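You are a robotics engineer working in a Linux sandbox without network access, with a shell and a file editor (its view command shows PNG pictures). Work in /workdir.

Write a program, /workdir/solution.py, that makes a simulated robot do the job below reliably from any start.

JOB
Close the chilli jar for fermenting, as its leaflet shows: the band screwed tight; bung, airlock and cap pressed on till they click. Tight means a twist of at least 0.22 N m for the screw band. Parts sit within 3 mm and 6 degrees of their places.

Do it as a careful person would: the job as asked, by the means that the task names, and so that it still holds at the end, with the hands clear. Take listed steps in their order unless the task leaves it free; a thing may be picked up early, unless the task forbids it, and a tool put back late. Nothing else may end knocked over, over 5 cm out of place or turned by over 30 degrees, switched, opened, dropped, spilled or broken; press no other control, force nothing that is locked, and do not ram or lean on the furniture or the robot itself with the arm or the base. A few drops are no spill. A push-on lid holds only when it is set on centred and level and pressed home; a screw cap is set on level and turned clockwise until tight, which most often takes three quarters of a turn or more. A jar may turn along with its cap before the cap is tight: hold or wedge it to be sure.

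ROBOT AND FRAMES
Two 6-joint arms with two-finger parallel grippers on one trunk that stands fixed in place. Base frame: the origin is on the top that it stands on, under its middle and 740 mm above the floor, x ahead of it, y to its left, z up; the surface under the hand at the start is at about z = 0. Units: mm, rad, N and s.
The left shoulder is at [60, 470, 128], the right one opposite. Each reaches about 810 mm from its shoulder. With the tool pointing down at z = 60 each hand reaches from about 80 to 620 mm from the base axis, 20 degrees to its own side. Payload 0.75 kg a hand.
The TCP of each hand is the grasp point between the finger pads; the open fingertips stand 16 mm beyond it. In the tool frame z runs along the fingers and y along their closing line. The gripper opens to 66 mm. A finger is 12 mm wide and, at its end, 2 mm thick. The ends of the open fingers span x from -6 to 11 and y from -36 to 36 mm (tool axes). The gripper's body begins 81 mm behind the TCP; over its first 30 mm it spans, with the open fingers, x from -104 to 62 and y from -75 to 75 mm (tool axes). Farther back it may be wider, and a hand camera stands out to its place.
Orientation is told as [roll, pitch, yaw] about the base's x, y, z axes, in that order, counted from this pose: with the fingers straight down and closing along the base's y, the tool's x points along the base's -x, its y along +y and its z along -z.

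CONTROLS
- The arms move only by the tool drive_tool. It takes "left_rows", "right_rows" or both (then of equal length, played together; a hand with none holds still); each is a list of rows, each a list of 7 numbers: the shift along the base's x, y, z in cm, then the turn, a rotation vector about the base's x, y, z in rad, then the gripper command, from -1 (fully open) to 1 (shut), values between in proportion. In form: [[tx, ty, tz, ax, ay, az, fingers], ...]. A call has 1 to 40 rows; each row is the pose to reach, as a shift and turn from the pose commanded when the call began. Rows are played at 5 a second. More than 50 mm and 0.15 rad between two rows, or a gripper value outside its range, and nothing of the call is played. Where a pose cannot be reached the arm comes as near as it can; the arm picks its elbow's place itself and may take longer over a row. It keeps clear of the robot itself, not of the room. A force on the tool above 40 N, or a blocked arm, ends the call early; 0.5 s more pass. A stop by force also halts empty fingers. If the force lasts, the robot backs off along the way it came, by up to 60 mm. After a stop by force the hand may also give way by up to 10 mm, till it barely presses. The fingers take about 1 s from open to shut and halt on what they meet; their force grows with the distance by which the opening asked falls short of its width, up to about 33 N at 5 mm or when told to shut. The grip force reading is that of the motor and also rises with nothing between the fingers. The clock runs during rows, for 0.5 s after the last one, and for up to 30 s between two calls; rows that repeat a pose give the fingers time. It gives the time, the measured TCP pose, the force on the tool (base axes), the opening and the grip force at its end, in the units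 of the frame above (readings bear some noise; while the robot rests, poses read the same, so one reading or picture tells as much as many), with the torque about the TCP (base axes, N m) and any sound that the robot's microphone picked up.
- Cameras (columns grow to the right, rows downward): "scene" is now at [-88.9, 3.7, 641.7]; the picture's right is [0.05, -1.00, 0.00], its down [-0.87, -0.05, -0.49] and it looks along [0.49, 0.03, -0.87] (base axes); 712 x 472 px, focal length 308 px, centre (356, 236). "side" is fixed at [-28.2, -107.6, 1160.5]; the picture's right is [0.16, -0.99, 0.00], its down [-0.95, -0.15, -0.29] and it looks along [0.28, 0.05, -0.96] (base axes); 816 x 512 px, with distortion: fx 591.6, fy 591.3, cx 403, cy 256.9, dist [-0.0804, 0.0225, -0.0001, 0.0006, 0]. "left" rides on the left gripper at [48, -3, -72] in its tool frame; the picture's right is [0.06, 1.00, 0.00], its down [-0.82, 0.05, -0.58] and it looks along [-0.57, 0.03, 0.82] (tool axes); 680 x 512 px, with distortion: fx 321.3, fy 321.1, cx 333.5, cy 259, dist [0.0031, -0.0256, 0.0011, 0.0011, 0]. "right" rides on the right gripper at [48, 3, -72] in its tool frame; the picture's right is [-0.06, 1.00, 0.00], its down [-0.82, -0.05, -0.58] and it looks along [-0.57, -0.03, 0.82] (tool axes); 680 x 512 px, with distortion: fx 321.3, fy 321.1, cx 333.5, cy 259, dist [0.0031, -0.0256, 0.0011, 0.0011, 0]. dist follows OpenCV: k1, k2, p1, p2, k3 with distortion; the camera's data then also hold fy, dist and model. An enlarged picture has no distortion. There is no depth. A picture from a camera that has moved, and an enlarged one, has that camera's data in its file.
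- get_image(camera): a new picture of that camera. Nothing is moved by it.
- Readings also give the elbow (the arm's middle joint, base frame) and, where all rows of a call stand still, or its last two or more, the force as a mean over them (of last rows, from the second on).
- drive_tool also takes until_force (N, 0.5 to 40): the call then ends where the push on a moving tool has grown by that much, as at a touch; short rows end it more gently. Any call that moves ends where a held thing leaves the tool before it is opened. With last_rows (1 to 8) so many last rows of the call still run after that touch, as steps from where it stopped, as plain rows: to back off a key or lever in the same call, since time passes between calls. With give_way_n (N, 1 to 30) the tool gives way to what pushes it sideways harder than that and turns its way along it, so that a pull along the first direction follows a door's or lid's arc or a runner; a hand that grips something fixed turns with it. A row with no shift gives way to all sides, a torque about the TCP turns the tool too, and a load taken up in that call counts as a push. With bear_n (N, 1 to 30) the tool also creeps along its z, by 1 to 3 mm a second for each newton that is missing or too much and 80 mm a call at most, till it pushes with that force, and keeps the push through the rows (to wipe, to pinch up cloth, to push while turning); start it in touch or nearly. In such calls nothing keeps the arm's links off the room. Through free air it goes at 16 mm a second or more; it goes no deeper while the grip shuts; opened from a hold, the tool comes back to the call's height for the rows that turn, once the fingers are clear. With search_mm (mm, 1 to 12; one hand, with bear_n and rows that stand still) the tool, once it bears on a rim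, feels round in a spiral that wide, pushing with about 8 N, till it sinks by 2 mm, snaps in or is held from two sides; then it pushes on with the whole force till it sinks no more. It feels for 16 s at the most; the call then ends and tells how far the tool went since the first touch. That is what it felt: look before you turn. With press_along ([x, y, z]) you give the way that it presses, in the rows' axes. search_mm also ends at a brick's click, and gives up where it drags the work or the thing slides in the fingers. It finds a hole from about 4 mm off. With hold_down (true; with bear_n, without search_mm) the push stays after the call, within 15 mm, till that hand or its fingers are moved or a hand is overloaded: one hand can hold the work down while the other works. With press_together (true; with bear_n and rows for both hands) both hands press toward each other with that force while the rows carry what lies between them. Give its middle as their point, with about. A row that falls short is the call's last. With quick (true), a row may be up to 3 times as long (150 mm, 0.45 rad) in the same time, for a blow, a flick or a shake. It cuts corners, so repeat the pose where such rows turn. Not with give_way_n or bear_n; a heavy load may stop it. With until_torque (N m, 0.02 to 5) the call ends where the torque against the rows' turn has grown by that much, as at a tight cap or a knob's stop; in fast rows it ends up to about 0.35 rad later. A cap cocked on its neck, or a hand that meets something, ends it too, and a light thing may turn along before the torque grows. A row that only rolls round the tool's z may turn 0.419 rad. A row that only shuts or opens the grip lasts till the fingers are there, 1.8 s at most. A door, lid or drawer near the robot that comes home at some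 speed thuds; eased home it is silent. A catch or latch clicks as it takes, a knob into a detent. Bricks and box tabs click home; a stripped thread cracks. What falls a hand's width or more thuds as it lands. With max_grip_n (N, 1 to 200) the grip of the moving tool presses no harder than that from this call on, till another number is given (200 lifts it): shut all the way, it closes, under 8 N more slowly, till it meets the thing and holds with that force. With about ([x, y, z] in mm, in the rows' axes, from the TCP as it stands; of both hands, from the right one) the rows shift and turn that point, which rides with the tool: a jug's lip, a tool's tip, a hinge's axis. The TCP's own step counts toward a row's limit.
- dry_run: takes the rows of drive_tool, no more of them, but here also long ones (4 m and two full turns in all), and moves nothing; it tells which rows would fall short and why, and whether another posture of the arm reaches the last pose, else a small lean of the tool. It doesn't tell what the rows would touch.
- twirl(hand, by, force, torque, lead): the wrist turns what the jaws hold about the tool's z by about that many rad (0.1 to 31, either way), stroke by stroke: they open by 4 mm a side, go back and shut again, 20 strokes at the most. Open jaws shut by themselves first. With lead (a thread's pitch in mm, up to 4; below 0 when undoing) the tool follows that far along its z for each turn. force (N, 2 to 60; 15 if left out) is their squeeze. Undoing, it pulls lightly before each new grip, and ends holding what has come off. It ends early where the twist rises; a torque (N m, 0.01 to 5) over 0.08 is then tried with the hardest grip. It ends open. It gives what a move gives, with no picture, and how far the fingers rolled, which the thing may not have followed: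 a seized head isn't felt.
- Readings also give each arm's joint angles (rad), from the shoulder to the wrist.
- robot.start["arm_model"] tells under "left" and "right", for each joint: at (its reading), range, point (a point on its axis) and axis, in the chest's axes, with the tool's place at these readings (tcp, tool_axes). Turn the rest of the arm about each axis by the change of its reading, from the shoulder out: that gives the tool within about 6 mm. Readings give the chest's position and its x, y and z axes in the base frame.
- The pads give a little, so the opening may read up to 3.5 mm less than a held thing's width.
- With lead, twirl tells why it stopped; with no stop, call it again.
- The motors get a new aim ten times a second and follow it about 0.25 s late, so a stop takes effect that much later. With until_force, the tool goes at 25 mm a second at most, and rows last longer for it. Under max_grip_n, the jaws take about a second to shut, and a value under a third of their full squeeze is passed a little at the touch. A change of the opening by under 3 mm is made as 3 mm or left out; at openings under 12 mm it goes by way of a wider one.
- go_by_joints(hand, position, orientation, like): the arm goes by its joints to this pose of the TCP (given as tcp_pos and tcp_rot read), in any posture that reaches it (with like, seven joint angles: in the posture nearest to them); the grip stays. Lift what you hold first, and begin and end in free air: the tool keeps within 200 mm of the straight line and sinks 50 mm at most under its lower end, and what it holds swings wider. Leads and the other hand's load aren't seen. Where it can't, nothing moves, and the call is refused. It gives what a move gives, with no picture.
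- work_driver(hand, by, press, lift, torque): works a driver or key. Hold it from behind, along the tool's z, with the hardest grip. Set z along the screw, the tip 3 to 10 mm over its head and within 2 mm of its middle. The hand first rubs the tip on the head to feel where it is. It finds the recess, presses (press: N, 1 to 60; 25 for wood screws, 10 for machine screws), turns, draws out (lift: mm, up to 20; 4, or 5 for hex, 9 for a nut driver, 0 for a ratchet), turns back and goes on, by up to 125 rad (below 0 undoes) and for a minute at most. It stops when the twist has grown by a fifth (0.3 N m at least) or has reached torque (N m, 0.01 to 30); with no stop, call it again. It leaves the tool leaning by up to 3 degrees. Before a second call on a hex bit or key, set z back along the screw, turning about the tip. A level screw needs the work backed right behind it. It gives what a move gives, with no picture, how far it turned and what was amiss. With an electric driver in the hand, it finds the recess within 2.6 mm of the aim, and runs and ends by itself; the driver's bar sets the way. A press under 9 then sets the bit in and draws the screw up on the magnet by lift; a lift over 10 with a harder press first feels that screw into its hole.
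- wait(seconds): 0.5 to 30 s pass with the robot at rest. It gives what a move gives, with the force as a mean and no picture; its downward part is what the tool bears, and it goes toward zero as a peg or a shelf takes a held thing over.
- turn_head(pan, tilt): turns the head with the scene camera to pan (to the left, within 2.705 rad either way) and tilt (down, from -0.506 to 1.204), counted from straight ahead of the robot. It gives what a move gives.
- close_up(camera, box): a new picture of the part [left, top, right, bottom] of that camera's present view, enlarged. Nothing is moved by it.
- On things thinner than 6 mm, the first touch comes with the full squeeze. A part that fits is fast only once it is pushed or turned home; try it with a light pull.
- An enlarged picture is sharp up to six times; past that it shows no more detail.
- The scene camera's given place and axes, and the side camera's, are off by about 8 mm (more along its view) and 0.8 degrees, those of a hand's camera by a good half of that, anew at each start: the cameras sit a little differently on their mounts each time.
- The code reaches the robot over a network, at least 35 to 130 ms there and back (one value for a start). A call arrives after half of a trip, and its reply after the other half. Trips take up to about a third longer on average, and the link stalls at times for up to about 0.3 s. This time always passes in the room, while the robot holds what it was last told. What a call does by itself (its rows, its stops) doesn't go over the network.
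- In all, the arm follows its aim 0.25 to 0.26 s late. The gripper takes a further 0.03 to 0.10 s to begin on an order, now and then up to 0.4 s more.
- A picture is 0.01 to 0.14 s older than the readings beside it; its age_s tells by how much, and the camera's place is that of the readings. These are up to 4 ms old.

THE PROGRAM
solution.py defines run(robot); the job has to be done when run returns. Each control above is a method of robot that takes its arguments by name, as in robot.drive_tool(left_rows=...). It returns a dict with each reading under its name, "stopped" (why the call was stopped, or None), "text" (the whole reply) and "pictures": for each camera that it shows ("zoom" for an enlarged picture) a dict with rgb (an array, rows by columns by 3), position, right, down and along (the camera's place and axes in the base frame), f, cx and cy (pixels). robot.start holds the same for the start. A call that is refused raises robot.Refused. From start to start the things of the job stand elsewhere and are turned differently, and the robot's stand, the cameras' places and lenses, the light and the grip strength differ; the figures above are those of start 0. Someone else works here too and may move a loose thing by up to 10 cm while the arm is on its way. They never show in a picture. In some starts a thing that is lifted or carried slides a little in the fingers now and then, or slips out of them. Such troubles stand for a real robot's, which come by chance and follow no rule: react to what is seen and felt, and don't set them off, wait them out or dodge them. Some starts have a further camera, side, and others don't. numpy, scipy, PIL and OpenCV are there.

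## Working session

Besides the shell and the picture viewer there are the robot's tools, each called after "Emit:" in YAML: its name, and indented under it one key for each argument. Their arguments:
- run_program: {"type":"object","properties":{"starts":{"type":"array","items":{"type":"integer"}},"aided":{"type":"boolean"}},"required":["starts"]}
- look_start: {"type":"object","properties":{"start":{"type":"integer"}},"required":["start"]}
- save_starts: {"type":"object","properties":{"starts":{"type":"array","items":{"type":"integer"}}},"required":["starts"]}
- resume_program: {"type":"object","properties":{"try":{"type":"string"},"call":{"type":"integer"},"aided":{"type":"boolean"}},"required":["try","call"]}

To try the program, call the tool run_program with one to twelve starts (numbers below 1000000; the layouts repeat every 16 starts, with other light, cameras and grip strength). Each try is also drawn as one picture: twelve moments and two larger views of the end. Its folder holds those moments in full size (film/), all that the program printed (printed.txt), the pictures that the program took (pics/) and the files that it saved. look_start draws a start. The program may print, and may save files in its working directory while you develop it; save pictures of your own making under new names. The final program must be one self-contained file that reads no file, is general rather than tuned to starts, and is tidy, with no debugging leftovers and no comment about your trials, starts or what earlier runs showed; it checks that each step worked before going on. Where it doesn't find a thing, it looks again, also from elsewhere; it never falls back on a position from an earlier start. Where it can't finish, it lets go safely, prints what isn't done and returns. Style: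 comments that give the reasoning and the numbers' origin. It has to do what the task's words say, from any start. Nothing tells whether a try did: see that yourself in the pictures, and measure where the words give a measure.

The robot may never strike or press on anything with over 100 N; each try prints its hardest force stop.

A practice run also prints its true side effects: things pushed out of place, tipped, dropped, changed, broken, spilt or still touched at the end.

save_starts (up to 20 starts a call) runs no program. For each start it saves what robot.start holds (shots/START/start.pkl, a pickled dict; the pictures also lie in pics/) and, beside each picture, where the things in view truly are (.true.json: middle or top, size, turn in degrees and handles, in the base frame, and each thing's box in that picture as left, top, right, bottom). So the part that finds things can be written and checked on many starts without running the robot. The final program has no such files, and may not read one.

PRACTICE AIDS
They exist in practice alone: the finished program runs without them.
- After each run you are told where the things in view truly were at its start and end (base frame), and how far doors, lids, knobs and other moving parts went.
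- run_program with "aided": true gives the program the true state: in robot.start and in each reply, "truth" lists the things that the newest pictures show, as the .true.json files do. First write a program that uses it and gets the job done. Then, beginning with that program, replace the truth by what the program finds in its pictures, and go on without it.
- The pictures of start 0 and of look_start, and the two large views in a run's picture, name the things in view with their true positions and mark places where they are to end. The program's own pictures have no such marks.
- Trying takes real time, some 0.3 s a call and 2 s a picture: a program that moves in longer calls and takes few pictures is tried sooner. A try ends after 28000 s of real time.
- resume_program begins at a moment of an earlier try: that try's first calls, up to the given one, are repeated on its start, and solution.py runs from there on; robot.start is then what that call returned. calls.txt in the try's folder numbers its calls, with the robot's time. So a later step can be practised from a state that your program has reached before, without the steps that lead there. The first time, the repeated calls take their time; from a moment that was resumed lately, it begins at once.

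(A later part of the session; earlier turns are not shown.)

```bash
cd /workdir && cat src/g_bench.py
```

```text
# ---------------------------------------------------------------- what stands where

# In the leaflet's order. The numbers follow from the sections above.
#   seat, rim:     the height of its place above the jar's foot, and the height that it has to clear on the way in
#   width, grip:   what the fingers span, and the height on the part that their tips reach down to
#   squeeze, lean: the grip's force, and how far in degrees the tool may lean to the part's axis at the jar
#   waist:         height and diameter at which it is taken when it lies on its side or upside down
#   tips:          the opening that sets both fingertips on its top face, if it has to be pressed or tightened
# The rubber parts squash: the bung is held lightly, and the seal by its wall, so that both stay round.
Part = namedtuple('Part', 'seat rim width grip squeeze lean waist tips')
PARTS = {
    'weight': Part(80, 106.5, 14, 14.5, 20, 0, (5, 37), None),
    'seal': Part(104, 106.5, 3.4, 1.5, 10, 0, None, None),
    'insert': Part(104, 108, 26, 10, 20, 20, (6.5, 52), None),
    'band': Part(95, 112, 60.4, 6, 33, 0, (10, 60.4), 50),
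    'bung': Part(113, 121, 23, 10.5, 3, 50, (13, 23), 15),
    'airlock': Part(115, 131, 32, 42, 33, 90, (42, 32), 27),
    'float': Part(138, 181, 20, 30, 12, 50, (22, 20), None),
    'cap': Part(172.5, 181, 39, 3.5, 20, 50, (6.5, 39), 24),
}
RAILS = 16  # the height of the rails on which the seal is laid out
SPINS = pose(spin(Z, np.radians(np.arange(0, 360, 15))))


class Thing:
    def __init__(self, name):
        self.name, self.shape, self.part = name, SHAPES[name], PARTS.get(name)
        self.pose, self.mark, self.sure = None, None, False
        self.level = 0.0  # the height of what it rests on
        self.perched = False  # it lies on the jar, but not in its seat
        self.proud = None  # once it is in its seat: how much higher than home
        self.carried = False
        self.fast, self.home = False, False  # it has clicked or is tight; it has been seen in its seat since
        self.former, self.mistaken = None, []  # its last known spot; spots where it turned out not to be
        # Slopes of its axis at rest, the usual one first. The airlock cannot stand on its stem.
        self.slopes = {'jar': [0], 'seal': [0], 'airlock': [np.pi / 2, np.pi], 'insert': [0, np.pi],
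                       'weight': [0, np.pi, 2.3]}.get(name, [0, np.pi, np.pi / 2])

    @property
    def astray(self):
        return self.part and (self.perched or self.pose is None and self.carried)

    @property
    def middle(self):
        return apply(self.pose, self.shape.middle[None])[0]

    @property
    def top(self):
        return self.pose[2, 3] + self.shape.depth(angle(self.pose[:3, 2], -Z))

    def corners(self, T=None, margin=0.0):
        ring = (self.shape.radius + margin) * SPINS[::3, :3, 0]
        return apply(self.pose if T is None else T, np.vstack([ring - Z * margin, ring + Z * (self.shape.height + margin)]))

    def posts(self):
        if self.name == 'jar':
            return [(*self.pose[:2, 3], 38, 86), (*self.pose[:2, 3], 28, 107)]
        shape = self.shape
        if abs(self.pose[2, 2]) > 0.9:
            return [(*self.middle[:2], shape.radius, self.top)]
        n = int(shape.height / shape.radius) + 1
        spots = apply(self.pose, np.outer((np.arange(n) + 0.5) / n * shape.height, Z))
        return [(x, y, np.hypot(shape.radius, shape.height / n / 2), self.top) for x, y, _ in spots]

    def at_rest(self, axis):
        """The direction nearest to this one that its axis can have at rest."""
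        slope = min(self.slopes, key=lambda slope: abs(slope - angle(axis, Z)))
        return unit(axis * [1, 1, 0]) * np.sin(slope) + Z * np.cos(slope)


class Bench:
    """What stands where on the table, as far as the pictures have shown."""

    def __init__(self, survey, arms):
        self.survey, self.arms = survey, arms
        self.things = {name: Thing(name) for name in SHAPES}
        self.jar = self.things['jar']
        self.restack()
        self.aids = []  # posts for the wooden holder and the seal's rest
        self.bare = None  # on the grid: how much like the empty mat it looks
        self.spots = []  # where things have surely stood
        self.open = norm(GRID, axis=-1) > 60  # all but the feet of the mast and the arms
        for arm in arms:
            self.open &= norm(GRID[..., :2] - arm.chain.shoulder[:2], axis=-1) > 110

    def standing(self, *but):
        held = [arm.held for arm in self.arms]
        return [thing for thing in self.things.values() if thing.pose is not None and thing not in (*held, *but)]

    def fitted(self):
        return [thing for thing in self.things.values() if thing.proud is not None]

    def room(self, *but):
        """The parts and the holder are set out to be got at, so there is a hand's room around them."""
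        # The seal's rest is lower than its rails, so that fingers can get at the seal.
        posts = [(x, y, radius, top - 4 * (top == RAILS)) for x, y, radius, top in self.aids]
        posts += [post for thing in self.standing(*but) for post in thing.posts()]
        (_, right), (far, left) = self.extent()
        # A part that is lost or askew may be standing on the jar.
        tops = [thing.part.rim + thing.shape.height for thing in self.things.values() if thing.astray]
        return Room(posts, far + 45, (right - 100, left + 250), max([self.jar.shape.top, *tops]) + 20)

    def extent(self):
        """The corners of the box in which the job's things have been seen; at first, all of the grid."""
        spots = self.spots if len(self.spots) > 4 else GRID[[0, -1], [0, -1], :2]
        return np.min(spots, 0), np.max(spots, 0)

    def free_spot(self, thing, near):
        """The nearest spot of bare mat with room for the part and the fingers, and at the jar for the whole hand."""
        reach = thing.shape.span / 2 + 30
        cost = norm(GRID - near, axis=-1) + 400 * (1 - cv2.blur(self.bare, (int(2 * reach / CELL),) * 2))
        cost += 10 * norm(GRID[..., :2] - np.clip(GRID[..., :2], *self.extent()), axis=-1)
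        for x, y, radius, top in self.room(thing).posts:
            cost += 10 * np.maximum(radius + reach + 50 * (top > 80) - norm(GRID - [x, y, 0], axis=-1), 0)
        return GRID[np.unravel_index(cost.argmin(), cost.shape)]

    def find_holder(self, views):
        """A wooden holder, 120 x 50 x 26 mm, stands between the arms, in the way of low fingers."""
        def seen(colour, height):
            return np.max([from_above(view, view.tint(colour), height) for view in views], 0)

        self.bare, wood, best = seen('mat', 0), seen('wood', 18), (0.25, None, None)
        around = np.moveaxis(np.mgrid[-45:46, -45:46], 0, -1) * CELL
        for R in SPINS[:12, :2, :2]:
            beyond = (np.abs(around @ R) - [60, 27]).max(-1)
            inside, hem = beyond < 0, (beyond > 6) & (beyond < 24)
            score = cv2.filter2D(wood, -1, inside / inside.sum() - 1.5 * hem / hem.sum(), borderType=cv2.BORDER_REPLICATE)
            index = np.unravel_index((score * self.open * (np.abs(GRID[..., 1]) < 270)).argmax(), score.shape)
            if score[index] > best[0]:
                best = (score[index], GRID[index][:2], R[:, 0])
        _, middle, along = best
        self.aids = [post for post in self.aids if post[3] == RAILS]
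        if middle is not None:
            self.aids += [(*(middle + step * along), 31, 26) for step in (-44, -15, 15, 44)]
            self.spots += [middle + [85, 0], middle - [0, 100]]

    # ---- keeping the record

    def set_down(self, thing, T, level, doubt=300):
        """Note a thing's new place; one that stands upright on the table serves as a landmark."""
        thing.pose, thing.level, thing.mark, thing.former = T, level, None, T[:3, 3] * [1, 1, 0]
        thing.perched, thing.proud = level > 50, None
        if T[2, 2] > 0.99 and not thing.perched:
            thing.mark = self.survey.new_mark(thing.former + Z * level, doubt)
        self.restack()

    def seat(self, thing, proud):
        """Note a part in its seat. The jar slides easily, so after each touch it counts as a new landmark."""
        thing.proud, thing.perched = proud, False
        self.set_down(self.jar, self.jar.pose, 0, doubt=2)

    def forget(self, thing):
        thing.pose, thing.mark, thing.proud, thing.perched = None, None, None, False
        self.restack()

    def doubt(self, thing):
        thing.mistaken.append(thing.middle)
        self.forget(thing)

    def restack(self):
        self.jar.shape = Stack([(thing.shape, thing.part.seat + thing.proud) for thing in self.fitted()])
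        for thing in self.fitted():
            thing.pose = None if self.jar.pose is None else shifted(self.jar.pose, Z * (thing.part.seat + thing.proud))

    def adjust(self, view):
        self.survey.adjust()
        for thing in self.things.values():
            if thing.mark is not None:
                thing.pose = pose(origin=self.survey.marks[thing.mark])
        self.restack()
        self.furnish(view)

    def furnish(self, view):
        view.pose = self.survey.camera(view.camera, view.stance)
        view.solids = [(thing.shape, thing.pose) for thing in self.standing()]
        view.solids += [(arm.held.shape, arm.tool @ arm.hold) for arm in self.arms if arm.held]
        if self.jar.pose is not None:
            view.solids.append((FILLING, self.jar.pose))
        return view

    # ---- measuring what is known

    def track(self, view, thing, slack=3.0):
        """Measure a thing near the place where it is expected."""
        scatter = self.survey.scatter(view, thing.middle, thing.mark)
        T = slide(view, thing.shape, thing.pose, min(3 * scatter + slack, 45))[1]
        found = fit(view, thing.shape, T, [scatter + 3] * 3 + [0.05 if abs(T[2, 2]) > 0.9 else 0.1] * 2)
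        return found if found.support > 0.25 and found.share > 0.2 else None

    def sight(self, view):
        """Measure every landmark in the view, the largest first, as each narrows the search for the next."""
        self.furnish(view)
        seen = {}
        marks = [thing for thing in self.standing() if thing.mark is not None
                 and view.shows(thing.corners(), thing.shape).mean() > 0.5]
        for thing in sorted(marks, key=lambda thing: -thing.shape.span * view.scale(thing.middle)):
            found = thing.shape.span * view.scale(thing.middle) > 25 and self.track(view, thing)
            if found:
                seen[thing] = inv(view.pose) @ found.pose, found
                self.survey.add(view, thing.mark, found, thing.shape.radius)
                self.adjust(view)
        return {thing: found._replace(pose=view.pose @ local) for thing, (local, found) in seen.items()}

    def settled(self, thing, found):
        """A fitted pose, drawn toward the known level and slope of the thing at rest."""
        T = found.pose
        if thing.perched:
            return T
        axis = T[:3, 2]
        want = thing.at_rest(axis)
        height = thing.level + thing.shape.depth(angle(want, Z))
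        rows, pulls = [np.r_[T[2, :3], 0, 0] / 0.6], [(height - T[2, 3]) / 0.6]
        for about in (X, Y) if abs(want[2]) > 0.9 else [unit(np.cross(Z, axis))]:
            rows.append(np.r_[0, 0, 0, about @ T[:3, :2]] / 0.006)
            pulls.append(about @ swing(axis, want) / 0.006)
        rows = np.array(rows)
        step = np.linalg.solve(found.sureness + rows.T @ rows, rows.T @ pulls)
        return T @ pose(rot(np.r_[step[3:], 0]), step[:3])

    def turned_over(self, view, thing, T):
        """The pose end for end, if that explains more of the picture's edges than T does."""
        other = T @ pose(DOWNWARD, Z * thing.shape.height)
        if np.allclose(thing.at_rest(other[:3, 2]), other[:3, 2], atol=0.2):
            other = fit(view, thing.shape, slide(view, thing.shape, other, 8)[1], [3] * 3 + [0.05] * 2).pose
            # An edge in the right place agrees by 0.7 or so, one in the wrong place by 0.
            if other is not None and np.subtract(*[(agreement(view, thing.shape, P)[1] - 0.25).sum() for P in (other, T)]) > 10:
                return other

    # ---- finding what is not

    def grounded(self, view, thing, T):
        """Slide a fitted pose along the line of sight till something bears it; return that pose and level."""
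        axis, middle = thing.at_rest(T[:3, 2]), apply(T, thing.shape.middle[None])[0]
        lift = thing.shape.depth(angle(axis, Z)) + axis[2] * thing.shape.height / 2
        posts = np.array([(0, 0, 9999, 0), *((x, y, radius - 9, top) for x, y, radius, top in self.aids),
                          *(post for other in self.standing(thing) for post in other.posts())])
        for level in sorted(set(posts[posts[:, 3] < 50, 3]), key=lambda level: abs(level + lift - middle[2])):
            spot = view.on_level(view.project(middle), level + lift) - Z * lift
            under = norm(posts[:, :2] - spot[:2], axis=1) < posts[:, 2] + 0.3 * thing.shape.radius
            if posts[under, 3].max() == level:
                return thing.shape.resting(axis, spot), level
        return None, None

    def recognise_all(self, views):
        """The large things first, as small ones may lie on them; of the white ones, which look alike, the plain finds."""
        things = sorted(self.things.values(), key=lambda thing: -thing.shape.radius)
        for thing in things:
            self.recognise(views, thing, plainly=thing.shape.colour == 'white')
        for thing in things:
            if thing.shape.colour == 'white' and thing.pose is None:
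                self.recognise(views, thing)

    def on_jar(self, view, thing, jar, least):
        """Note a part that shows on the jar with this likeness at least, in its seat or perched askew.

        One that was set there is sought in its seat, one that was lost in any pose.
        """
        part, shape, foot = thing.part, thing.shape, jar[:3, 3]
        guesses = [(pose(origin=foot + Z * (part.seat + (thing.proud or 0))), 6)]
        if thing.pose is None:
            guesses += [(shape.resting(axis, foot + Z * part.rim), 30) for axis in directions([0.4, *thing.slopes], 8)]
        for T, reach in guesses:
            found = fit(view, shape, slide(view, shape, T, reach)[1], [3, 3, 4, 0.1, 0.1])
            if found.share and likeness(view, shape, found.pose) > least:
                off = apply(inv(jar) @ found.pose, shape.middle[None])[0] - shape.middle - Z * part.seat
                log('CHECK', thing.name, off, np.degrees(angle(found.pose[:3, 2], Z)), thing.proud, likeness(view, shape, found.pose))
                # What has yet to be pressed or screwed home stands up to 8 mm proud.
                if norm(off[:2]) > 3 or angle(found.pose[:3, 2], Z) > 0.12 or off[2] > 5 + 7 * bool(part.tips):
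                    self.set_down(thing, found.pose, found.pose[2, 3])
                elif thing.proud is None:
                    self.seat(thing, max(off[2], 0) * bool(part.tips))
                return True
        return False

    def recognise(self, views, thing, reach=np.inf, plainly=False):
        """Look for the thing within this reach of its last known spot, and note it if it is there."""
        area = self.open if thing.former is None else self.open & (norm(GRID - thing.former, axis=-1) < reach)
        alike = [other for other in self.standing(*self.fitted()) if other.shape.colour == thing.shape.colour]
        finds = []
        # True finds have a likeness of 0.4 (the glass jar) to 0.9. What is unusual ranks lower:
        # an odd way of lying, lying on another thing, or far out from the others.
        for slopes, handicap in [(thing.slopes[:1], 0), (thing.slopes[1:], 0.12)][:2 - plainly]:
            for view in views if slopes and not any(find[0] > 0.5 for find in finds) else []:
                for score, found in search(self.furnish(view), thing.shape, area, slopes):
                    T, level = self.grounded(view, thing, found.pose)
                    if T is None or score < (0.55 if plainly else 0.33):
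                        continue
                    middle = apply(T, thing.shape.middle[None])[0]
                    if all(norm((middle - other.middle)[:2]) > other.shape.radius + 5 for other in alike):
                        score -= handicap + 0.2 * (level > 0) + 0.3 * sum(norm(middle - spot) < 30 for spot in thing.mistaken)
                        finds.append((score - norm(middle[:2] - np.clip(middle[:2], *self.extent())) / 500, view, found, T, level))
        if not finds:
            return False
        score, view, found, T, level = max(finds, key=lambda find: find[0])
        if thing.name == 'seal' and level == 0 and view.tint_at('wood', thing.corners(T, -10)).mean() > 0.3:
            self.aids.append((*view.on_level(view.project(T[:3, 3]), RAILS)[:2], 46, RAILS))
            T, level = self.grounded(view, thing, found.pose)
        self.set_down(thing, T, level)
        thing.sure = score > 0.7 or thing is self.jar or view.camera != 'scene'
        if thing.sure:
            self.spots.append(thing.middle[:2])
        if thing.mark is not None:
            self.survey.add(view, thing.mark, found, thing.shape.radius)
            self.adjust(view)
        return True
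```

```bash
cd /workdir && cat src/h_hands.py
```

```text
# ---------------------------------------------------------------- looking, picking and putting down

class Hands:
    """Both arms at the bench. One works at a time; the other waits above its own side."""

    def __init__(self, robot):
        self.robot, start = robot, robot.start
        sides = ('left', 'right')
        chains = {side: Chain(start['arm_model'][side], np.array(start['chest position'])) for side in sides}
        mounts = {side: inv(tool_reading(start, side)) @ camera_pose(start['pictures'][side]) for side in sides}
        self.survey = Survey(chains, mounts)
        self.arms = [Arm(robot, side, self.survey) for side in sides]
        self.bench = Bench(self.survey, self.arms)
        robot.turn_head(pan=0.15, tilt=1.1)  # the table between the arms fills the picture
        self.head = robot.get_image(camera='scene')['pictures']['scene']

    # ---- getting about

    def travel(self, arm, T):
        """Go by way of the air above the jar; before coming down near it, see that it is still in its place."""
        jar = self.bench.jar
        *over, goal = self.bench.room().route(arm, self.survey.joints(arm.side, T))
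        if jar.pose is not None and norm((T - jar.pose)[:2, 3]) < 280 and arm.chain.tool(over[-1])[2, 3] > T[2, 3] + 25:
            arm.travel(over)
            over, view = [], self.head_view(jar.corners(margin=60))
            if view.shows(jar.corners(), jar.shape).mean() > 0.7:
                self.measure(view, jar)
        arm.travel([*over, goal])

    def park(self, arm):
        T = pose(DOWNWARD, arm.chain.shoulder + [240, 0, 190])
        if norm(arm.tool[:3, 3] - T[:3, 3]) > 60:
            self.travel(arm, T)

    def use(self, arm):
        for other in self.arms:
            if other is not arm:
                self.park(other)

    def calibrate(self, arm):
        """Look at the parts from differently turned and leaned poses, then at the hand's own fingers."""
        self.use(arm)
        arm.open_to(66)
        spots = np.array([thing.middle for thing in self.bench.standing() if thing.mark is not None])
        near = spots[np.argsort(norm(spots - arm.chain.shoulder, axis=1))[:5]]
        aim = (near.mean(0) + spots[0]) / 2 * [1, 1, 0]  # the first is the jar, where precision counts most
        out = unit((aim - arm.chain.shoulder) * [1, 1, 0])
        for yaw, lean in ((-1.5, 0.15), (0, -0.3), (0, 0.15), (1.5, 0.15)):
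            R = rot(Z * (np.arctan2(out[1], out[0]) + yaw)) @ rot(Y * lean) @ DOWNWARD
            sightline = R @ unit([-0.35, 0, 1])
            poses = np.array([pose(R, aim + sightline * height / sightline[2] - R @ HAND_CAMERA - out * nearer)
                              for nearer in (0, 30, -30, 60, -60, 90, -90, 130, -130, 180, 240) for height in (250, 290, 330)])
            q = self.survey.joints(arm.side, poses)
            good = (arm.chain.spare(q) > 0.05) & (self.bench.room().clearance(arm, q, 66) > 40)
            if good.any():
                self.travel(arm, poses[good.argmax()])
                self.bench.sight(arm.look())
        arm.open_to(30)
        fingers = Fingers(arm.width)
        view = arm.look(apply(arm.tool, fingers.edges(None)[0] * [1.2, 1.2, 1] + Z * 4))
        view.blocked[:] = 0
        found = fit(view, fingers, slide(view, fingers, arm.tool, 5)[1], [2.5] * 3 + [0.02] * 3)
        if found.support > 0.4:
            self.survey.add_fingers(view, found)
            self.bench.adjust(view)
        return True

    def lookout(self, arm, spot, distances=(220, 280, 350, 450)):
        """Cost and tool pose for a look at this spot from above, well clear of everything."""
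        options = [(distance / 100 + 2 * abs(lean - 0.3), R, distance) for distance in distances for lean in (0.3, 0.55, 0, -0.3)
                   for R in SPINS[::2, :3, :3] @ rot(Y * lean) @ DOWNWARD]
        poses = np.array([pose(R, spot - R @ (HAND_CAMERA + unit([-0.6, 0, 0.8]) * distance)) for _, R, distance in options])
        q = self.survey.joints(arm.side, poses)
        room, eyes = self.bench.room(), apply(poses, HAND_CAMERA[None])
        sightlines = spot + (eyes - spot) * np.linspace(0.25, 1, 12)[:, None]
        good = (arm.chain.spare(q) > 0.05) & (room.clearance(arm, q, 66) > 35) & (poses[:, 2, 3] > room.overhead)
        cost = np.array([option[0] for option in options]) + 0.3 * np.abs(q - arm.q).sum(1)
        cost += 3 * (room.gap(sightlines, np.full(12, 10.0)) < 0)
        return np.where(good, cost, np.inf).min(), poses[np.where(good, cost, np.inf).argmin()]

    def look_down(self, spot):
        """Bring the handiest free arm's camera over this spot."""
        cost, T, arm = min(((*self.lookout(arm, spot), arm) for arm in self.arms if not arm.held), key=lambda each: each[0])
        if cost < np.inf:
            self.use(arm)
            arm.open_to(66)
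            self.travel(arm, T)
            return arm

    # ---- finding

    def head_view(self, points):
        """An enlarged picture of these points from the head, with the arms marked as blocked."""
        box = frame_box(self.head, View(self.head, 'scene', None).project(points))
        picture = self.robot.close_up(camera='scene', box=box)['pictures']['zoom']
        view = self.bench.furnish(View(picture, 'scene', camera_pose(picture)))
        for arm in self.arms:
            for centre, radius in zip(*arm_balls(arm, arm.q, arm.width, arm.load)):
                pixel = np.clip(view.project(centre), -9999, 9999).astype(int).tolist()
                cv2.circle(view.blocked, pixel, int(min((radius + 8) * view.scale(centre), 999)), 1, -1)
        return view

    def head_views(self, spots):
        """Pictures of 310 x 370 mm of the table around each spot, with the arms out of the way."""
        for arm in self.arms:
            self.park(arm)
        return [self.head_view(np.array(list(itertools.product((x - 155, x + 155), (y - 185, y + 185), [20]))))
                for x, y in spots]

    def find(self, thing):
        """Search ever more widely for a thing whose place is not known, and look at it from near by."""
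        def in_views(views, reach=np.inf):
            return self.bench.recognise(views, thing, reach) and self.inspect(thing)

        def from_hand(spot):
            arm = self.look_down(np.r_[spot, 0])
            return arm and in_views([arm.look()])

        last = [] if thing.former is None else [thing.former[:2]]
        if not (last and in_views(self.head_views(last), 150) or in_views(self.head_views(TILES))
                or thing.carried and self.find_on_jar(thing) or any(map(from_hand, last + TILES))):
            raise Trouble('the %s is nowhere to be seen' % thing.name)

    def find_on_jar(self, thing):
        """A part that has left the fingers may have come down on the jar."""
        jar = self.bench.jar
        arm = self.look_down(jar.pose[:3, 3] + Z * thing.part.rim)
        view = arm and arm.look(jar.corners(margin=35))
        return arm and self.bench.on_jar(view, thing, self.measure(view, jar), 0.4)

    def inspect(self, thing):
        """Make sure from near by that a doubtful find is the part, and of how it lies."""
        arm = not thing.sure and self.look_down(thing.middle)
        if arm:
            spot, view = thing.middle, arm.look(thing.corners(margin=35))
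            self.bench.sight(view)
            self.bench.forget(thing)
            if not self.bench.recognise([view], thing, 70):
                thing.mistaken.append(spot)
        return thing.pose is not None

    def measure(self, view, thing, slack=3.0):
        """The thing's pose in this view; if it is not where it was, it is noted as moved."""
        bench = self.bench
        found = bench.sight(view).get(thing) or bench.track(view, thing, slack)
        if not found or likeness(view, thing.shape, found.pose) < 0.12:
            bench.forget(thing)
            raise Trouble('the %s is not where it was' % thing.name)
        return bench.settled(thing, found)

    # ---- choosing hand and grasp

    def cheapest(self, arm, stations, width, room):
        """Cost and first pose of the best of several alternatives; stations are the tool poses that each passes."""
        q = self.survey.joints(arm.side, np.array(stations))
        spare = arm.chain.spare(q).min(0)
        cost = np.full(len(spare), np.inf)
        good = spare > 0.02
        if good.any():
            gap = room.clearance(arm, q[:, good], width).min(0)
            cost[good] = np.where(gap > 2, 30 / np.maximum(gap, 1), np.inf) + 0.3 / (spare[good] + 0.1)
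            cost[good] += 0.25 * np.abs(q[0, good, 5]) + 0.5 * np.abs(q[0, good, 3])
            # What has gone wrong once is tried another way.
            cost += 2 * sum(norm(q[0] - mishap, axis=1) < 0.5 for mishap in arm.mishaps)
        return cost.min(), stations[0][cost.argmin()]

    def grasps(self, thing, T):
        """The ways to take the thing at the pose T: for each arm and each lean of the tool to its axis, the best."""
        bench, part = self.bench, thing.part
        room = bench.room(thing, *([bench.jar, *bench.fitted()] if thing.perched else []))
        slope = np.degrees(angle(T[:3, 2], Z))
        level = T[2, 3] - thing.shape.depth(np.radians(slope))
        # The fingers close along a level line, so on a part that lies over there are only two ways round.
        starts = T @ (SPINS[::12] if 30 < slope < 150 else SPINS)
        for arm, lean in itertools.product(self.arms, range(-180, 180, 10)):
            R = rot(Y * np.radians(lean)) @ DOWNWARD
            if slope < 30 and abs(lean) <= part.lean:
                width, tip = part.width, Z * (part.grip + 0.06 * abs(lean))
                tip = tip + Y * (thing.shape.radius - width / 2) * (thing.name == 'seal')
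            elif part.waist and abs(abs(lean) - slope) < 55:
                width, tip = part.waist[1], Z * part.waist[0] + R[:, 2] * min(thing.shape.height / 5, 6)
                # The fingertip is 10 mm wide; leaning, its corner has to stay off the table.
                low = apply(T, tip[None])[0, 2] - level - 5 * np.sin(np.radians(abs(abs(lean) - slope)))
                tip = tip - R[:, 2] * max(1.5 - low, 0)
            else:
                continue
            # The band will turn with the wrist, so its axis is the tool's own.
            hold = inv(pose(R, tip - R @ (TIP * (Z if thing.name == 'band' else 1))))
            tools = starts @ inv(hold)
            stations = [tools, tools @ pose(origin=-Z * 70), shifted(tools, Z * 35)]
            cost, tool = self.cheapest(arm, stations, opening(width), room)
            if cost < np.inf:
                yield Grasp(cost + 0.06 * min(abs(lean), 45) + 0.01 * abs(lean), arm, hold, width, tool)

    def placing(self, grasp, goals, rise, room):
        """Cost and tool pose for setting a part, held so, at the best of these goals."""
        tools = goals @ inv(grasp.hold)
        return self.cheapest(grasp.arm, [tools, shifted(tools, Z * rise)], min(grasp.width + 8, Arm.WIDEST), room)

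    # ---- picking

    def approach(self, thing, grasp):
        """Come near in two steps, measuring the thing anew at each; return the tool pose that takes it."""
        arm, tool = grasp.arm, grasp.tool
        self.use(arm)
        arm.open_to(66)
        self.travel(arm, tool @ pose(origin=-Z * 70))
        for back in (30, 17):
            view = arm.look(thing.corners(margin=8) if back < 30 else None)
            T, planned = self.measure(view, thing, back / 2), tool @ grasp.hold
            other = self.bench.turned_over(view, thing, T) if back < 30 and not thing.perched else None
            if other is not None:
                self.bench.set_down(thing, *self.bench.grounded(view, thing, other))
                raise Trouble('the %s lies the other way round' % thing.name)
            if abs(T[2, 2]) < 0.87:
                tool = turned(tool, swing(unit(planned[:3, 2] * [1, 1, 0]), unit(T[:3, 2] * [1, 1, 0])), planned[:3, 3])
            tool = shifted(tool, T[:3, 3] - planned[:3, 3])
            if back < 30:
                arm.open_to(opening(grasp.width))
            arm.go(tool @ pose(origin=-Z * back), back / 20)
        return tool

    def pick(self, thing, grasp):
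        arm = grasp.arm
        tool = self.approach(thing, grasp)
        arm.go(tool @ pose(origin=-Z * 6), 1.5)
        arm.go(shifted(tool, Z * 1.5), 0.8)
        arm.lower(tool)
        arm.squeeze(thing.part.squeeze)
        if not 0.5 * grasp.width < arm.width < grasp.width + 4:
            raise Trouble('the fingers have not closed on the %s' % thing.name)
        arm.held, arm.hold, arm.span, arm.fumbles = thing, grasp.hold, grasp.width, 0
        thing.mark, thing.carried, thing.perched = None, True, False
        arm.go(shifted(arm.tool, Z * 35), 5)

    def see_hold(self, arm, view):
        """Measure how the part really sits between the fingers; it may have slid, or swung about their line."""
        thing, held = arm.held, arm.tool @ arm.hold
        self.bench.furnish(view)
        pivot = apply(arm.tool, TIP[None] - Z * 3)[0]
        match, T = slide(view, thing.shape, held, 8)
        for swung in (0, -0.25, 0.25, -0.5, 0.5, -0.8, 0.8) if match < 0.35 else ():
            other = slide(view, thing.shape, turned(held, arm.tool[:3, 1] * swung, pivot), 15)
            match, T = other if other[0] > match else (match, T)
        found = fit(view, thing.shape, T, [2] * 3 + [0.08] * 2)
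        if found.support > 0.25:
            arm.hold = inv(arm.tool) @ found.pose
            self.bench.furnish(view)
            if angle(found.pose[:3, 2], held[:3, 2]) > 0.2:
                raise Trouble('the %s has swung in the fingers' % thing.name)
        return found.support > 0.25

    def aligned(self, arm, tool, origin, axis=Z):
        """The tool pose near this one that puts the held part's origin and axis here."""
        T = tool @ arm.hold
        return shifted(turned(tool, swing(T[:3, 2], axis), T[:3, 3]), origin - T[:3, 3])

    def let_go(self, arm):
        """Open by 4 mm a side, or to 14 mm (below 12 the gripper goes by way of a wider opening), and draw back."""
        arm.relax()
        arm.held = None
        arm.open_to(max(arm.span + 8, 14))
        arm.go(arm.tool @ pose(origin=-Z * 40), 5)

    def put_down(self, arm, tool, rest):
        """Set the held part on the table, in the pose rest."""
        thing = arm.held
        self.travel(arm, shifted(tool, Z * 35))
        self.see_hold(arm, arm.look(thing.corners(arm.tool @ arm.hold, 8)))
        tool = self.aligned(arm, tool, rest[:3, 3], rest[:3, 2])
        arm.go(shifted(tool, Z * 7), 1.5)
        arm.lower(tool)
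        self.bench.set_down(thing, rest, 0, doubt=3)
        self.let_go(arm)

    def recover(self):
        """After a mishap: note what has been lost, and get the fingers clear of what they were at."""
        for arm in self.arms:
            if arm.held and arm.empty:
                arm.held.former = (arm.tool @ arm.hold)[:3, 3] * [1, 1, 0]
                self.bench.forget(arm.held)
                arm.held = None
            arm.fumbles += 1
            arm.mishaps.append(arm.q)
            arm.relax()
            if not arm.held and arm.grip == 1:
                arm.open_to(max(arm.width + 8, 14))
            if arm.tool[2, 3] < self.bench.room().overhead + 40:
                arm.glide(shifted(arm.tool, Z * 40) if arm.held else arm.tool @ pose(origin=-Z * 40))


HAND_CAMERA = np.array([48.0, 0, -72])  # in the tool frame
TILES = list(itertools.product((150, 380), (115, 400, -170)))  # middles of overlapping pictures of the table


def opening(width):
    return min(width + 18, Arm.WIDEST)
```

```bash
cd /workdir && cat src/i_job.py; cat dev/hooks.py
```

```text
# ---------------------------------------------------------------- the job

class Job(Hands):
    PITCH = 4 / (2 * np.pi)  # the band sinks by 4 mm a turn

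    def __init__(self, robot):
        super().__init__(robot)
        self.twists = []  # what the wrist has read while turning the band

    def look_round(self):
        bench, views = self.bench, self.head_views(TILES)
        bench.find_holder(views)
        bench.recognise_all(views)
        for arm in self.arms:
            self.persist(self.calibrate, arm)
        bench.find_holder([bench.furnish(view) for view in views])
        for thing in bench.things.values():
            try:
                if thing.pose is None or not self.inspect(thing):
                    self.find(thing)
            except Trouble:
                self.recover()  # it is sought again when its turn comes

    # ---- planning

    def seating(self, thing, grasp):
        """Cost and tool pose for seating the part, held so."""
        part, bench = thing.part, self.bench
        if angle(grasp.hold[:3, 2], -Z) > np.radians(part.lean + 12) or grasp.width != part.width or bench.jar.pose is None:
            return np.inf, None
        goals = shifted(SPINS, bench.jar.pose[:3, 3] + Z * part.seat)
        return self.placing(grasp, goals, part.rim - part.seat + 45, bench.room(thing, bench.jar, *bench.fitted()))

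    def direct(self, thing, grasps):
        """Cost and grasp of the best way straight to the seat; (inf, None) if there is none."""
        options = [(grasp.cost + self.seating(thing, grasp)[0], grasp) for grasp in grasps]
        return min([(np.inf, None), *options], key=lambda option: option[0])

    def staging(self, thing, grasps):
        """Grasp, tool pose and resting pose for setting the part down where it can be taken better.

        That hands it over to the other arm, or turns it: by a quarter each time, as the tool
        leans one way to pick it up and the other way to set it down.
        """
        room, options = self.bench.room(thing), []
        spots = {tuple(self.bench.free_spot(thing, near)) for near in ([170, 0, 0], [290, 0, 0], [240, 200, 0], [240, -200, 0])}
        for spot, axis in itertools.product(spots, directions([slope for slope in thing.slopes if slope < 2], 8)):
            rest = thing.shape.resting(axis, np.array(spot))
            ways = [(grasp, *self.placing(grasp, rest @ (SPINS if axis[2] > 0.9 else SPINS[::12]), 35, room))
                    for grasp in grasps if abs(angle(grasp.hold[:3, 2], -Z) - angle(axis, Z)) < 1]
            options += [(grasp.cost + cost + 4 * angle(axis, Z), grasp, tool, rest)
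                        for grasp, cost, tool in sorted(ways, key=lambda way: way[0].cost + way[1])[:1] if cost < np.inf]
        if not options:
            if not any(arm.held for arm in self.arms):
                self.bench.doubt(thing)
            raise Trouble('neither hand can bring the %s nearer to its seat' % thing.name)
        # Where the next grasp cannot reach the seat yet, a spot near the jar is the best way on.
        return min(sorted(options, key=lambda option: option[0])[:16], key=lambda option: option[0] + min(
            self.direct(thing, self.grasps(thing, option[3]))[0], 50 + norm(option[3][:2, 3] - self.bench.jar.former[:2]) / 30))[1:]

    def sweep(self, arm, tool, pivot):
        """The tool pose from which the wrist has its longest clear turn clockwise, and that turn."""
        rolls = np.arange(2.9, -2.95, -0.1)
        tools = turned(tool, np.outer(rolls - self.survey.joints(arm.side, tool)[5], Z), pivot)
        room = self.bench.room(self.bench.jar, *self.bench.fitted())
        clear = room.clearance(arm, self.survey.joints(arm.side, tools), Arm.WIDEST) > 8
        lengths = [np.argmin([*clear[k:], False]) for k in range(len(clear))]
        if max(lengths) < 6:
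            raise Trouble('there is no room to turn the band')
        return tools[np.argmax(lengths)], 0.1 * (max(lengths) - 1)

    def tips_on(self, thing):
        """The arm and the tool pose that set both fingertips on the top of a part on the jar."""
        top = thing.pose[:3, 3] + Z * thing.shape.height
        room, options = self.bench.room(self.bench.jar, *self.bench.fitted()), []
        for arm, lean in itertools.product(self.arms, (0,) if thing.name == 'band' else (0, -0.25, 0.25, -0.5, 0.5)):
            R = rot(Y * lean) @ DOWNWARD
            # A leaning fingertip touches with its lower corner; on the band the tool turns about its own axis.
            touch = TIP * Z if thing.name == 'band' else TIP - X * 5.2 * np.sign(lean)
            tools = shifted(SPINS, top) @ pose(R, -R @ touch)
            cost, tool = self.cheapest(arm, [tools, shifted(tools, Z * 35)], Arm.WIDEST, room)
            options.append((cost + 4 * abs(lean) + norm((arm.tool - tool)[:3, 3]) / 200, arm, tool))
        cost, arm, tool = min(options, key=lambda option: option[0])
        if cost == np.inf:
            raise Trouble('neither hand reaches the top of the jar')
        return arm, tool

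    # ---- setting a part on

    def aim(self, arm):
        """Measure the held part and the jar in one picture; return the middle of the rim that it goes onto."""
        thing, jar = arm.held, self.bench.jar
        view = arm.look(np.vstack([thing.corners(arm.tool @ arm.hold, 4), jar.corners()[8:]]))
        if not self.see_hold(arm, view):
            raise Trouble('the %s is not seen in the fingers' % thing.name)
        return apply(self.measure(view, jar), Z[None] * thing.part.rim)[0]

    def set_on(self, arm, tool):
        """Carry the part over its seat, centre it by eye, and lower it till it rests there."""
        thing, part, clicks = arm.held, arm.held.part, arm.clicks
        if thing.name == 'band':
            tool, stroke = self.sweep(arm, tool, self.bench.jar.pose[:3, 3])
        # The first look is from a little aside, or the part would hide the rim.
        aside = -unit(tool[:3, 0] * [1, 1, 0]) * 18
        self.travel(arm, self.aligned(arm, tool, self.bench.jar.pose[:3, 3] + Z * (part.rim + 45) + aside))
        for height in (18, 7):
            rim = self.aim(arm)
            arm.go(self.aligned(arm, tool, rim + Z * height), height / 9)
        arm.go(self.aligned(arm, tool, rim + Z * 3), 0.8)
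        goal = self.aligned(arm, tool, rim - Z * (part.rim - part.seat))
        if thing.name == 'float':
            # The fingers do not fit into the airlock: they stop at its rim, and the float slides in.
            goal = shifted(goal, Z * (rim[2] + 1 - apply(goal, finger_section(arm.width, 0))[:, 2].min()))
        left = arm.lower(goal)
        if thing.name in ('weight', 'band', 'airlock') and left > part.rim - part.seat - 4:
            raise Trouble('the %s has met the rim' % thing.name)
        if thing.name == 'band':
            # The first stroke is made in the grip, which keeps the band level while its thread takes.
            for turn in np.linspace(0, stroke, 6)[1:]:
                arm.demand(arm.bear(turned(goal, -Z * turn, rim), 6, self.PITCH * stroke / 5))
            left = arm.tool[2, 3] - goal[2, 3]
        thing.fast = arm.clicks > clicks
        self.bench.seat(thing, max(left, 0) if part.tips and not thing.fast else 0)
        self.let_go(arm)

    # ---- making it fast

    def check_seat(self, thing, arm, tool):
        """Look at the part from over the jar; return the tool pose moved to where its top truly is."""
        bench, top = self.bench, thing.pose[:3, 3] + Z * thing.shape.height
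        self.use(arm)
        self.travel(arm, shifted(tool, Z * 35))
        arm.open_to(Arm.WIDEST)
        view = arm.look(np.vstack([thing.corners(margin=10), bench.jar.corners()[8:]]))
        jar = self.measure(view, bench.jar)
        if not bench.on_jar(view, thing, jar, 0.2):
            thing.former = bench.jar.former
            bench.forget(thing)
        if thing.proud is None:
            raise Trouble('the %s is not in its seat' % thing.name)
        return shifted(tool, (apply(jar, Z[None] * top[2])[0] - top) * [1, 1, 0])

    def rest_tips(self, thing, arm, tool):
        arm.open_to(thing.part.tips)
        arm.go(shifted(tool, Z * 12), 2)
        arm.go(shifted(tool, Z * 6), 0.8)
        arm.lower(shifted(tool, -Z * (thing.proud + 1)), 2)

    def press(self, thing, arm, tool):
        """Press ever harder till it clicks. The robot stops itself at 40 N, and its friction reads as some 5 N."""
        home, clicks = tool[2, 3] - thing.proud, arm.clicks
        self.rest_tips(thing, arm, tool)
        for force in range(8, 35, 4):
            arm.bear(tool, force)
            log('press', force, arm.tool[2, 3] - home)
            if arm.clicks > clicks:
                break
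        thing.fast = arm.clicks > clicks
        return arm.tool[2, 3] - home

    def tighten(self, thing, arm, tool, stroke):
        """One stroke on the band's top face, under a push that also keeps the jar from turning along.

        The jar's foot holds 0.015 N m for each newton, so 30 N are good for twice the 0.22 N m asked;
        beyond that the jar slips, which spares the thread. The twist is counted from what the wrist
        reads while the band still turns freely; that is all of the wrist's friction and some 0.06 more.
        """
        home, turn, twist, twists = tool[2, 3] - thing.proud, 0, 0, self.twists
        self.rest_tips(thing, arm, tool)
        arm.bear(tool, 15)
        while turn < stroke - 0.25 and not thing.fast:
            turn += 0.25 if twist < 0.08 else 0.12
            arm.demand(arm.bear(turned(tool, -Z * turn, tool[:3, 3]), 30))
            twists.append(arm.torque[2])
            last, twist = twist, twists[-1] - min(np.median(twists), 0.2)
            log('twist', turn, twists[-1], arm.tool[2, 3] - home, arm.miss(tool)[0])
            thing.fast = (last + twist) / 2 > 0.22
        return arm.tool[2, 3] - home

    def finish(self, thing):
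        """See that the part is in its seat, and make it fast there if it is not yet."""
        arm, tool = self.tips_on(thing)
        if thing.fast or not thing.part.tips:
            self.check_seat(thing, arm, tool)
            thing.home = True
            return
        if thing.name == 'band':
            tool, stroke = self.sweep(arm, tool, tool[:3, 3])
            left = self.tighten(thing, arm, self.check_seat(thing, arm, tool), stroke)
        else:
            left = self.press(thing, arm, self.check_seat(thing, arm, tool))
        arm.relax()
        arm.go(shifted(arm.tool, Z * 35), 5)
        self.bench.seat(thing, 0 if thing.fast and left < 2 else max(left, 0))

    # ---- the order of things

    def next_step(self, thing):
        """Take the part one step on from wherever it is; return whether it is home."""
        if thing.pose is None:
            self.find(thing)
        arm = next((arm for arm in self.arms if arm.held), None)
        if arm:
            cost, tool = self.seating(thing, arm.grasp)
            if cost < np.inf and arm.fumbles < 3:
                self.set_on(arm, tool)
            else:
                self.lay_down(arm)
        elif thing.proud is not None:
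            self.finish(thing)
        else:
            grasps = list(self.grasps(thing, thing.pose))
            self.pick(thing, self.direct(thing, grasps)[1] or self.staging(thing, grasps)[0])
        return thing.home

    def lay_down(self, arm):
        self.put_down(arm, *self.staging(arm.held, [arm.grasp])[1:])

    def persist(self, step, subject):
        """Repeat a step till it says that it is done. A part takes up to ten; the rest are for mishaps."""
        troubles = []
        for _ in range(40):
            try:
                if self.bench.jar.pose is None:
                    self.find(self.bench.jar)
                if step(subject):
                    return
            except Trouble as trouble:
                troubles.append(trouble)
                self.recover()
                if len(troubles) == 12:
                    raise
        raise Trouble('forty steps did not bring it home')

    def withdraw(self, arm):
        """Lay down what is still held, and take the hand away."""
        for _ in range(4):
            try:
                if arm.held:
                    self.lay_down(arm)
                return self.park(arm)
            except Trouble:
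                self.recover()


def run(robot):
    job = Job(robot)
    parts = [job.bench.things[name] for name in PARTS]
    try:
        job.look_round()
        for thing in parts:
            job.persist(job.next_step, thing)
    except Trouble as trouble:
        print('Not done: %s (%s).' % (', '.join(thing.name for thing in parts if not thing.home), trouble))
    for arm in job.arms:
        job.withdraw(arm)

# ================= dev hooks
import os,re,json,pickle,time,traceback,io
from PIL import Image
np.set_printoptions(precision=2,suppress=True,linewidth=220)
START=int(re.search(r'start(\d+)',os.getcwd()).group(1)) if 'start' in os.getcwd() else 0
LOG=open('log.txt','w',buffering=1)
def log(*a):print(*a,file=LOG)
class Spy:
    def __init__(s,r,n=0):s._r=r;s.start=r.start;s.Refused=r.Refused;s.n=n;s.t=r.start['time'];s.last=r.start
    def __getattr__(s,k):
        f=getattr(s._r,k)
        def g(**kw):
            r=f(**kw);s.n+=1;s.t=r.get('time',s.t)
            if 'time' in r:s.last=r
            if k in('drive_tool','twirl','wait'):
                h='left' if 'left_rows' in kw or kw.get('hand')=='left' else 'right'
                rows=kw.get(h+'_rows',[[0]*7]);o={a:b for a,b in kw.items() if 'rows' not in a or a=='last_rows'}
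                extra=[l for l in r['text'].split('\n') if 'allow a turn' not in l and not re.match(r'(time|left_|right_|chest|head|left joints|right joints)',l.strip())]
                log(f'  #{s.n} t{s.t:.0f} {h[0]} n{len(rows)}',np.array(rows[-1][:3])*10,o or '','p',r[h+'_tcp_pos'],'F',r[h+'_wrist_force'],'T',r[h+'_torque'],'w',r[h+'_grip_width'],r[h+'_grasp_force'],*extra,*[f'{a}={b}' for a,b in r.items() if not re.match('time|left|right|chest|head|text|pictures|stopped',a)])
            return r
        return g
_vi=View.__init__
SPY=[None];VIEWS=[]
def _init(self,picture,camera,stance):
    _vi(self,picture,camera,stance);self.n=SPY[0].n if SPY[0] else 0;self.drawn=[];self.picture=picture
    if stance is not None:flush();VIEWS.append(self)
View.__init__=_init
def flush():
    while VIEWS:
        v=VIEWS.pop();im=v.rgb.copy()
        for px,col in v.drawn:
            for p in px:cv2.circle(im,tuple(np.round(p*8).astype(int)),5,col,-1,cv2.LINE_AA,3)
        cv2.drawContours(im,cv2.findContours(v.blocked,cv2.RETR_LIST,cv2.CHAIN_APPROX_SIMPLE)[0],-1,(0,160,255),1)
        cv2.putText(im,str(v.n),(5,22),0,.8,(255,0,255),2)
        os.makedirs('v',exist_ok=True);Image.fromarray(im).save(f'v/{v.n:03d}.jpg',quality=88)
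        d=dict(camera=v.camera,stance=v.stance,pose=v.pose,blocked=np.packbits(v.blocked),solids=[(nm_(s),T) for s,T in v.solids],fits=getattr(v,'fits',[]))
        pickle.dump(d,open(f'v/{v.n:03d}.pkl','wb'))
NAMES={id(s):n for n,s in SHAPES.items()}
def nm_(s):return 'jar' if isinstance(s,Stack) else 'fill' if s is FILLING else NAMES.get(id(s),'fingers')
_fit=fit
def fit(view,shape,guess,sigma,*a,**k):
    f=_fit(view,shape,guess,sigma,*a,**k);nm=nm_(shape)
    if f.pose is not None:
        if f.support>.2:view.drawn.append((outline(view,shape,f.pose)[1][::2],(0,255,0)))
        view.fits=getattr(view,'fits',[])+[(nm,tuple(f))]
        log(f'  v{view.n} {nm} sup {f.support:.2f} sh {f.share:.2f} at',f.pose[:3,3].round(1),'ax',np.degrees(f.pose[:3,2]).round(1),'d',(f.pose-guess)[:3,3].round(1))
    else:log(f'  v{view.n} {nm} nofit')
    return f
class _P(pickle.Pickler):
    def persistent_id(s,o):
        if isinstance(o,Spy):return ('robot',)
        if isinstance(o,Stack):return ('stack',[(NAMES[id(a)],float(b)) for a,b in o.layers[1:]])
        if isinstance(o,Lathe):return ('shape',NAMES[id(o)])
        if isinstance(o,type) and o.__name__ in('Job','Bench','Arm','Thing','Survey','Chain','Grasp','Part','Fit'):return ('cls',o.__name__)
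class _U(pickle.Unpickler):
    def persistent_load(s,p):return SPY[0] if p[0]=='robot' else SHAPES[p[1]] if p[0]=='shape' else Stack([(SHAPES[a],b) for a,b in p[1]]) if p[0]=='stack' else globals()[p[1]]
def save(name,job,**more):
    _P(open(f'ck_{name}.pkl','wb')).dump((SPY[0].n,SPY[0].start,job,more));log('CHECKPOINT',name,'call',SPY[0].n)
def restore(robot,path):
    SPY[0]=Spy(robot);n,start,job,more=_U(open('/workdir/runs/'+path,'rb')).load();SPY[0].n=n;SPY[0].start=start
    for t in job.bench.things.values():t.part=PARTS.get(t.name)
    for t in job.bench.things.values():vars(t).setdefault('fast',False);vars(t).setdefault('carried',False)
    for a in job.arms:vars(a).setdefault('fumbles',0);vars(a).setdefault('mishaps',[])
    vars(job).setdefault('twists',[]);job.bench.restack();JOB[0]=job
    return job,more
def truth0():
    t=json.load(open(f'/workdir/shots/{START%16}/pics/000_scene.true.json'));return {x['name']:x for x in next(v for v in t.values() if isinstance(v,list))}
LONG={'jar':'chilli jar','weight':'stoneware weight','seal':'rubber seal','insert':'lid insert','band':'screw band','bung':'rubber bung','airlock':'airlock','float':'airlock float','cap':'airlock cap'}

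_tr=Trouble.__init__
def _ti(self,*a):Exception.__init__(self,*a);log('TROUBLE',*a)
Trouble.__init__=_ti
def state(job):
    for t in job.bench.things.values():log('   ',t.name,None if t.pose is None else (t.pose[:3,3].round(1),t.pose[:3,2].round(2)),t.level,t.sure,t.proud,t.home)

JOB=[None];STEP=[0]
def _wrap(cls,name,before=None,after=None):
    f=getattr(cls,name)
    def g(self,*a,**k):
        if before:before(self,*a,**k)
        r=f(self,*a,**k)
        if after:after(self,r,*a,**k)
        return r
    setattr(cls,name,g)
def _step(job,th):
    JOB[0]=job;save('%03d'%SPY[0].n,job);log('STEP',th.name,'t',SPY[0].t,'cpu',round(time.process_time()))
_wrap(Job,'next_step',_step)
_wrap(Job,'look_round',None,lambda j,r:state(j))
_wrap(Job,'pick',lambda j,t,g:log('PICK',t.name,g.arm.side,'cost',round(g.cost,1),'lean',round(np.degrees(angle(g.hold[:3,2],-Z))),'at',t.pose[:3,3].round(),t.pose[:3,2].round(2),'q',j.survey.joints(g.arm.side,g.tool)))
_wrap(Job,'set_on',lambda j,a,T:log('SETON',a.held.name,'q',j.survey.joints(a.side,T)))
_wrap(Job,'put_down',lambda j,a,T,R:log('PUTDOWN',a.held.name,R[:3,3].round(),R[:3,2].round(2)))
_wrap(Job,'find',lambda j,t:log('FIND',t.name,t.former),lambda j,r,t:log('FOUND',t.name,t.pose[:3,3].round(),t.pose[:3,2].round(2),t.level))
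_wrap(Job,'see_hold',lambda j,a,v:setattr(a,'h0',a.hold),lambda j,r,a,v:log('HOLD',a.held.name,r,'d',(a.hold-a.h0)[:3,3].round(1),'tilt',round(np.degrees(angle(a.hold[:3,2],a.h0[:3,2])),1),'w',a.width))
_wrap(Job,'aim',None,lambda j,r,a:log('AIM',r.round(1),'mark',j.bench.jar.pose[:3,3].round(1)))
_wrap(Arm,'lower',None,lambda a,r,T,*b:log('LOWER',(a.tool-T)[:3,3].round(1)))
_lk=likeness
def likeness(view,shape,T):
    r=_lk(view,shape,T);log(f'  v{view.n} {nm_(shape)} like {r:.2f}');return r
_run=run
def run(robot):
    try:
        if RESUME:
            job,more=restore(robot,RESUME)
            try:
                for name in PARTS:
                    if not job.bench.things[name].home:job.persist(job.next_step,job.bench.things[name])
                    if name==UPTO:break
            except Trouble as t:print('not done',name,t)
            for a in job.arms:job.withdraw(a)
        else:
            SPY[0]=Spy(robot);_run(SPY[0])
    except Exception:traceback.print_exc();log(traceback.format_exc())
    flush();log('END',SPY[0].t,'cpu',round(time.process_time()))
    import collections;print(dict(collections.Counter(l.strip()[8:] for l in open('log.txt') if l.startswith('TROUBLE'))))
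```

```bash
cd /workdir && cat dev/lg.sh dev/tr.sh; grep -n -E "#4(4[5-9]|5[0-9]|6[0-2]) |v45[0-9]" runs/030_start50/log.txt | cut -c1-230 | head -50
```

```text
#!/bin/bash
# usage: lg.sh RUN_startS  (summary lines of the log, with call numbers)
f=$(ls -d /workdir/runs/$1*|head -1)/log.txt
awk '/^  #/{n=$1} /^  v/{n=$1} !/^  v|^  #|CHECKPOINT/{print n,$0}' $f | sed -E 's/([0-9]\.[0-9]{2})[0-9]+/\1/g; s/ +/ /g; s/ cpu [0-9]+//' | cut -c1-150
#!/bin/bash
# usage: tr.sh RUN_startS N [before] [after]: raw log around the Nth trouble
f=$(ls -d /workdir/runs/$1*|head -1)/log.txt
l=$(grep -n "^TROUBLE" $f | sed -n "$2p" | cut -d: -f1)
sed -n "$((l-${3:-10})),$((l+${4:-0}))p" $f | grep -v CHECKPOINT | sed -E 's/([0-9]\.[0-9]{2})[0-9]+/\1/g; s/ +/ /g' | cut -c1-170
1840:  #446 t655 l n5 [ -0.87   2.43 -78.91]  p [120.0, 169.6, 90.9] F [0.6, -1.4, 3.8] T [0.12, 0.02, -0.02] w 65.9 0.2
1843:  #448 t657 l n4 [ 14.16   4.08 -38.3 ]  p [132.3, 172.6, 52.3] F [-0.1, -0.8, 2.8] T [0.11, 0.04, 0.0] w 65.9 0.1
1847:  #450 t659 l n2 [0. 0. 0.]  p [132.4, 173.5, 51.4] F [-0.6, -1.8, 2.3] T [0.04, -0.01, 0.03] w 49.9 0.0
1848:  #451 t660 l n2 [  4.75   2.09 -12.1 ]  p [136.7, 174.2, 40.4] F [-0.5, -2.3, 3.4] T [0.1, 0.01, -0.02] w 49.9 0.0
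1849:  #452 t661 l n2 [  3.92   1.66 -10.51]  p [139.7, 175.6, 30.9] F [-1.2, -1.8, 3.9] T [0.1, 0.09, -0.03] w 49.9 0.0
1850:  #453 t662 l n2 [ 2.87  0.93 -5.12]  p [142.6, 176.8, 26.4] F [0.2, -0.6, 3.5] T [0.07, 0.02, 0.17] w 49.9 0.1
1851:  #454 t663 l n6 [-0.56 -0.4  -2.11]  p [142.8, 177.4, 22.9] F [-1.5, -0.8, 2.6] T [0.09, 0.04, 0.05] w 49.9 0.0
1853:  #455 t665 l n4 [0. 0. 0.] {'max_grip_n': 33} p [142.7, 177.1, 22.7] F [-0.4, -2.3, 4.9] T [0.06, 0.18, 0.12] w 30.4 33.4
1854:  #456 t667 l n6 [-0.45 -4.79 41.93]  p [142.0, 178.1, 56.0] F [-0.1, 0.0, -5.1] T [-0.13, -0.05, 0.06] w 30.4 33.2
1858:  #457 t672 l n22 [ 38.54  -4.74 155.17]  p [181.6, 167.8, 214.2] F [6.6, -4.1, 0.9] T [0.12, 0.11, -0.09] w 30.4 33.3
1859:  #458 t673 l n5 [70.72 -3.07  9.52]  p [249.0, 164.5, 223.3] F [-7.0, 1.3, -1.1] T [0.0, 0.04, 0.17] w 30.4 32.9
1860:  v459 airlock sup 0.22 sh 0.95 at [254.5 178.5 171.5] ax [-21.4 -36.2  38.9] d [ 1.3  0.1 -0.4]
1866:  #460 t678 l n21 [-47.22  89.25 -88.27]  p [206.3, 254.1, 137.6] F [4.5, -5.2, 0.6] T [0.06, 0.13, -0.09] w 30.4 32.8
1867:  #461 t682 l n17 [ 62.67 -54.38  96.91]  p [267.7, 198.4, 232.4] F [1.4, -6.6, 0.0] T [0.03, 0.12, -0.11] w 30.4 33.5
1868:  #462 t684 l n5 [ -4.   -22.83  28.58]  p [264.2, 176.4, 260.4] F [1.0, -6.8, 0.8] T [0.12, 0.09, 0.04] w 30.4 32.1
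```

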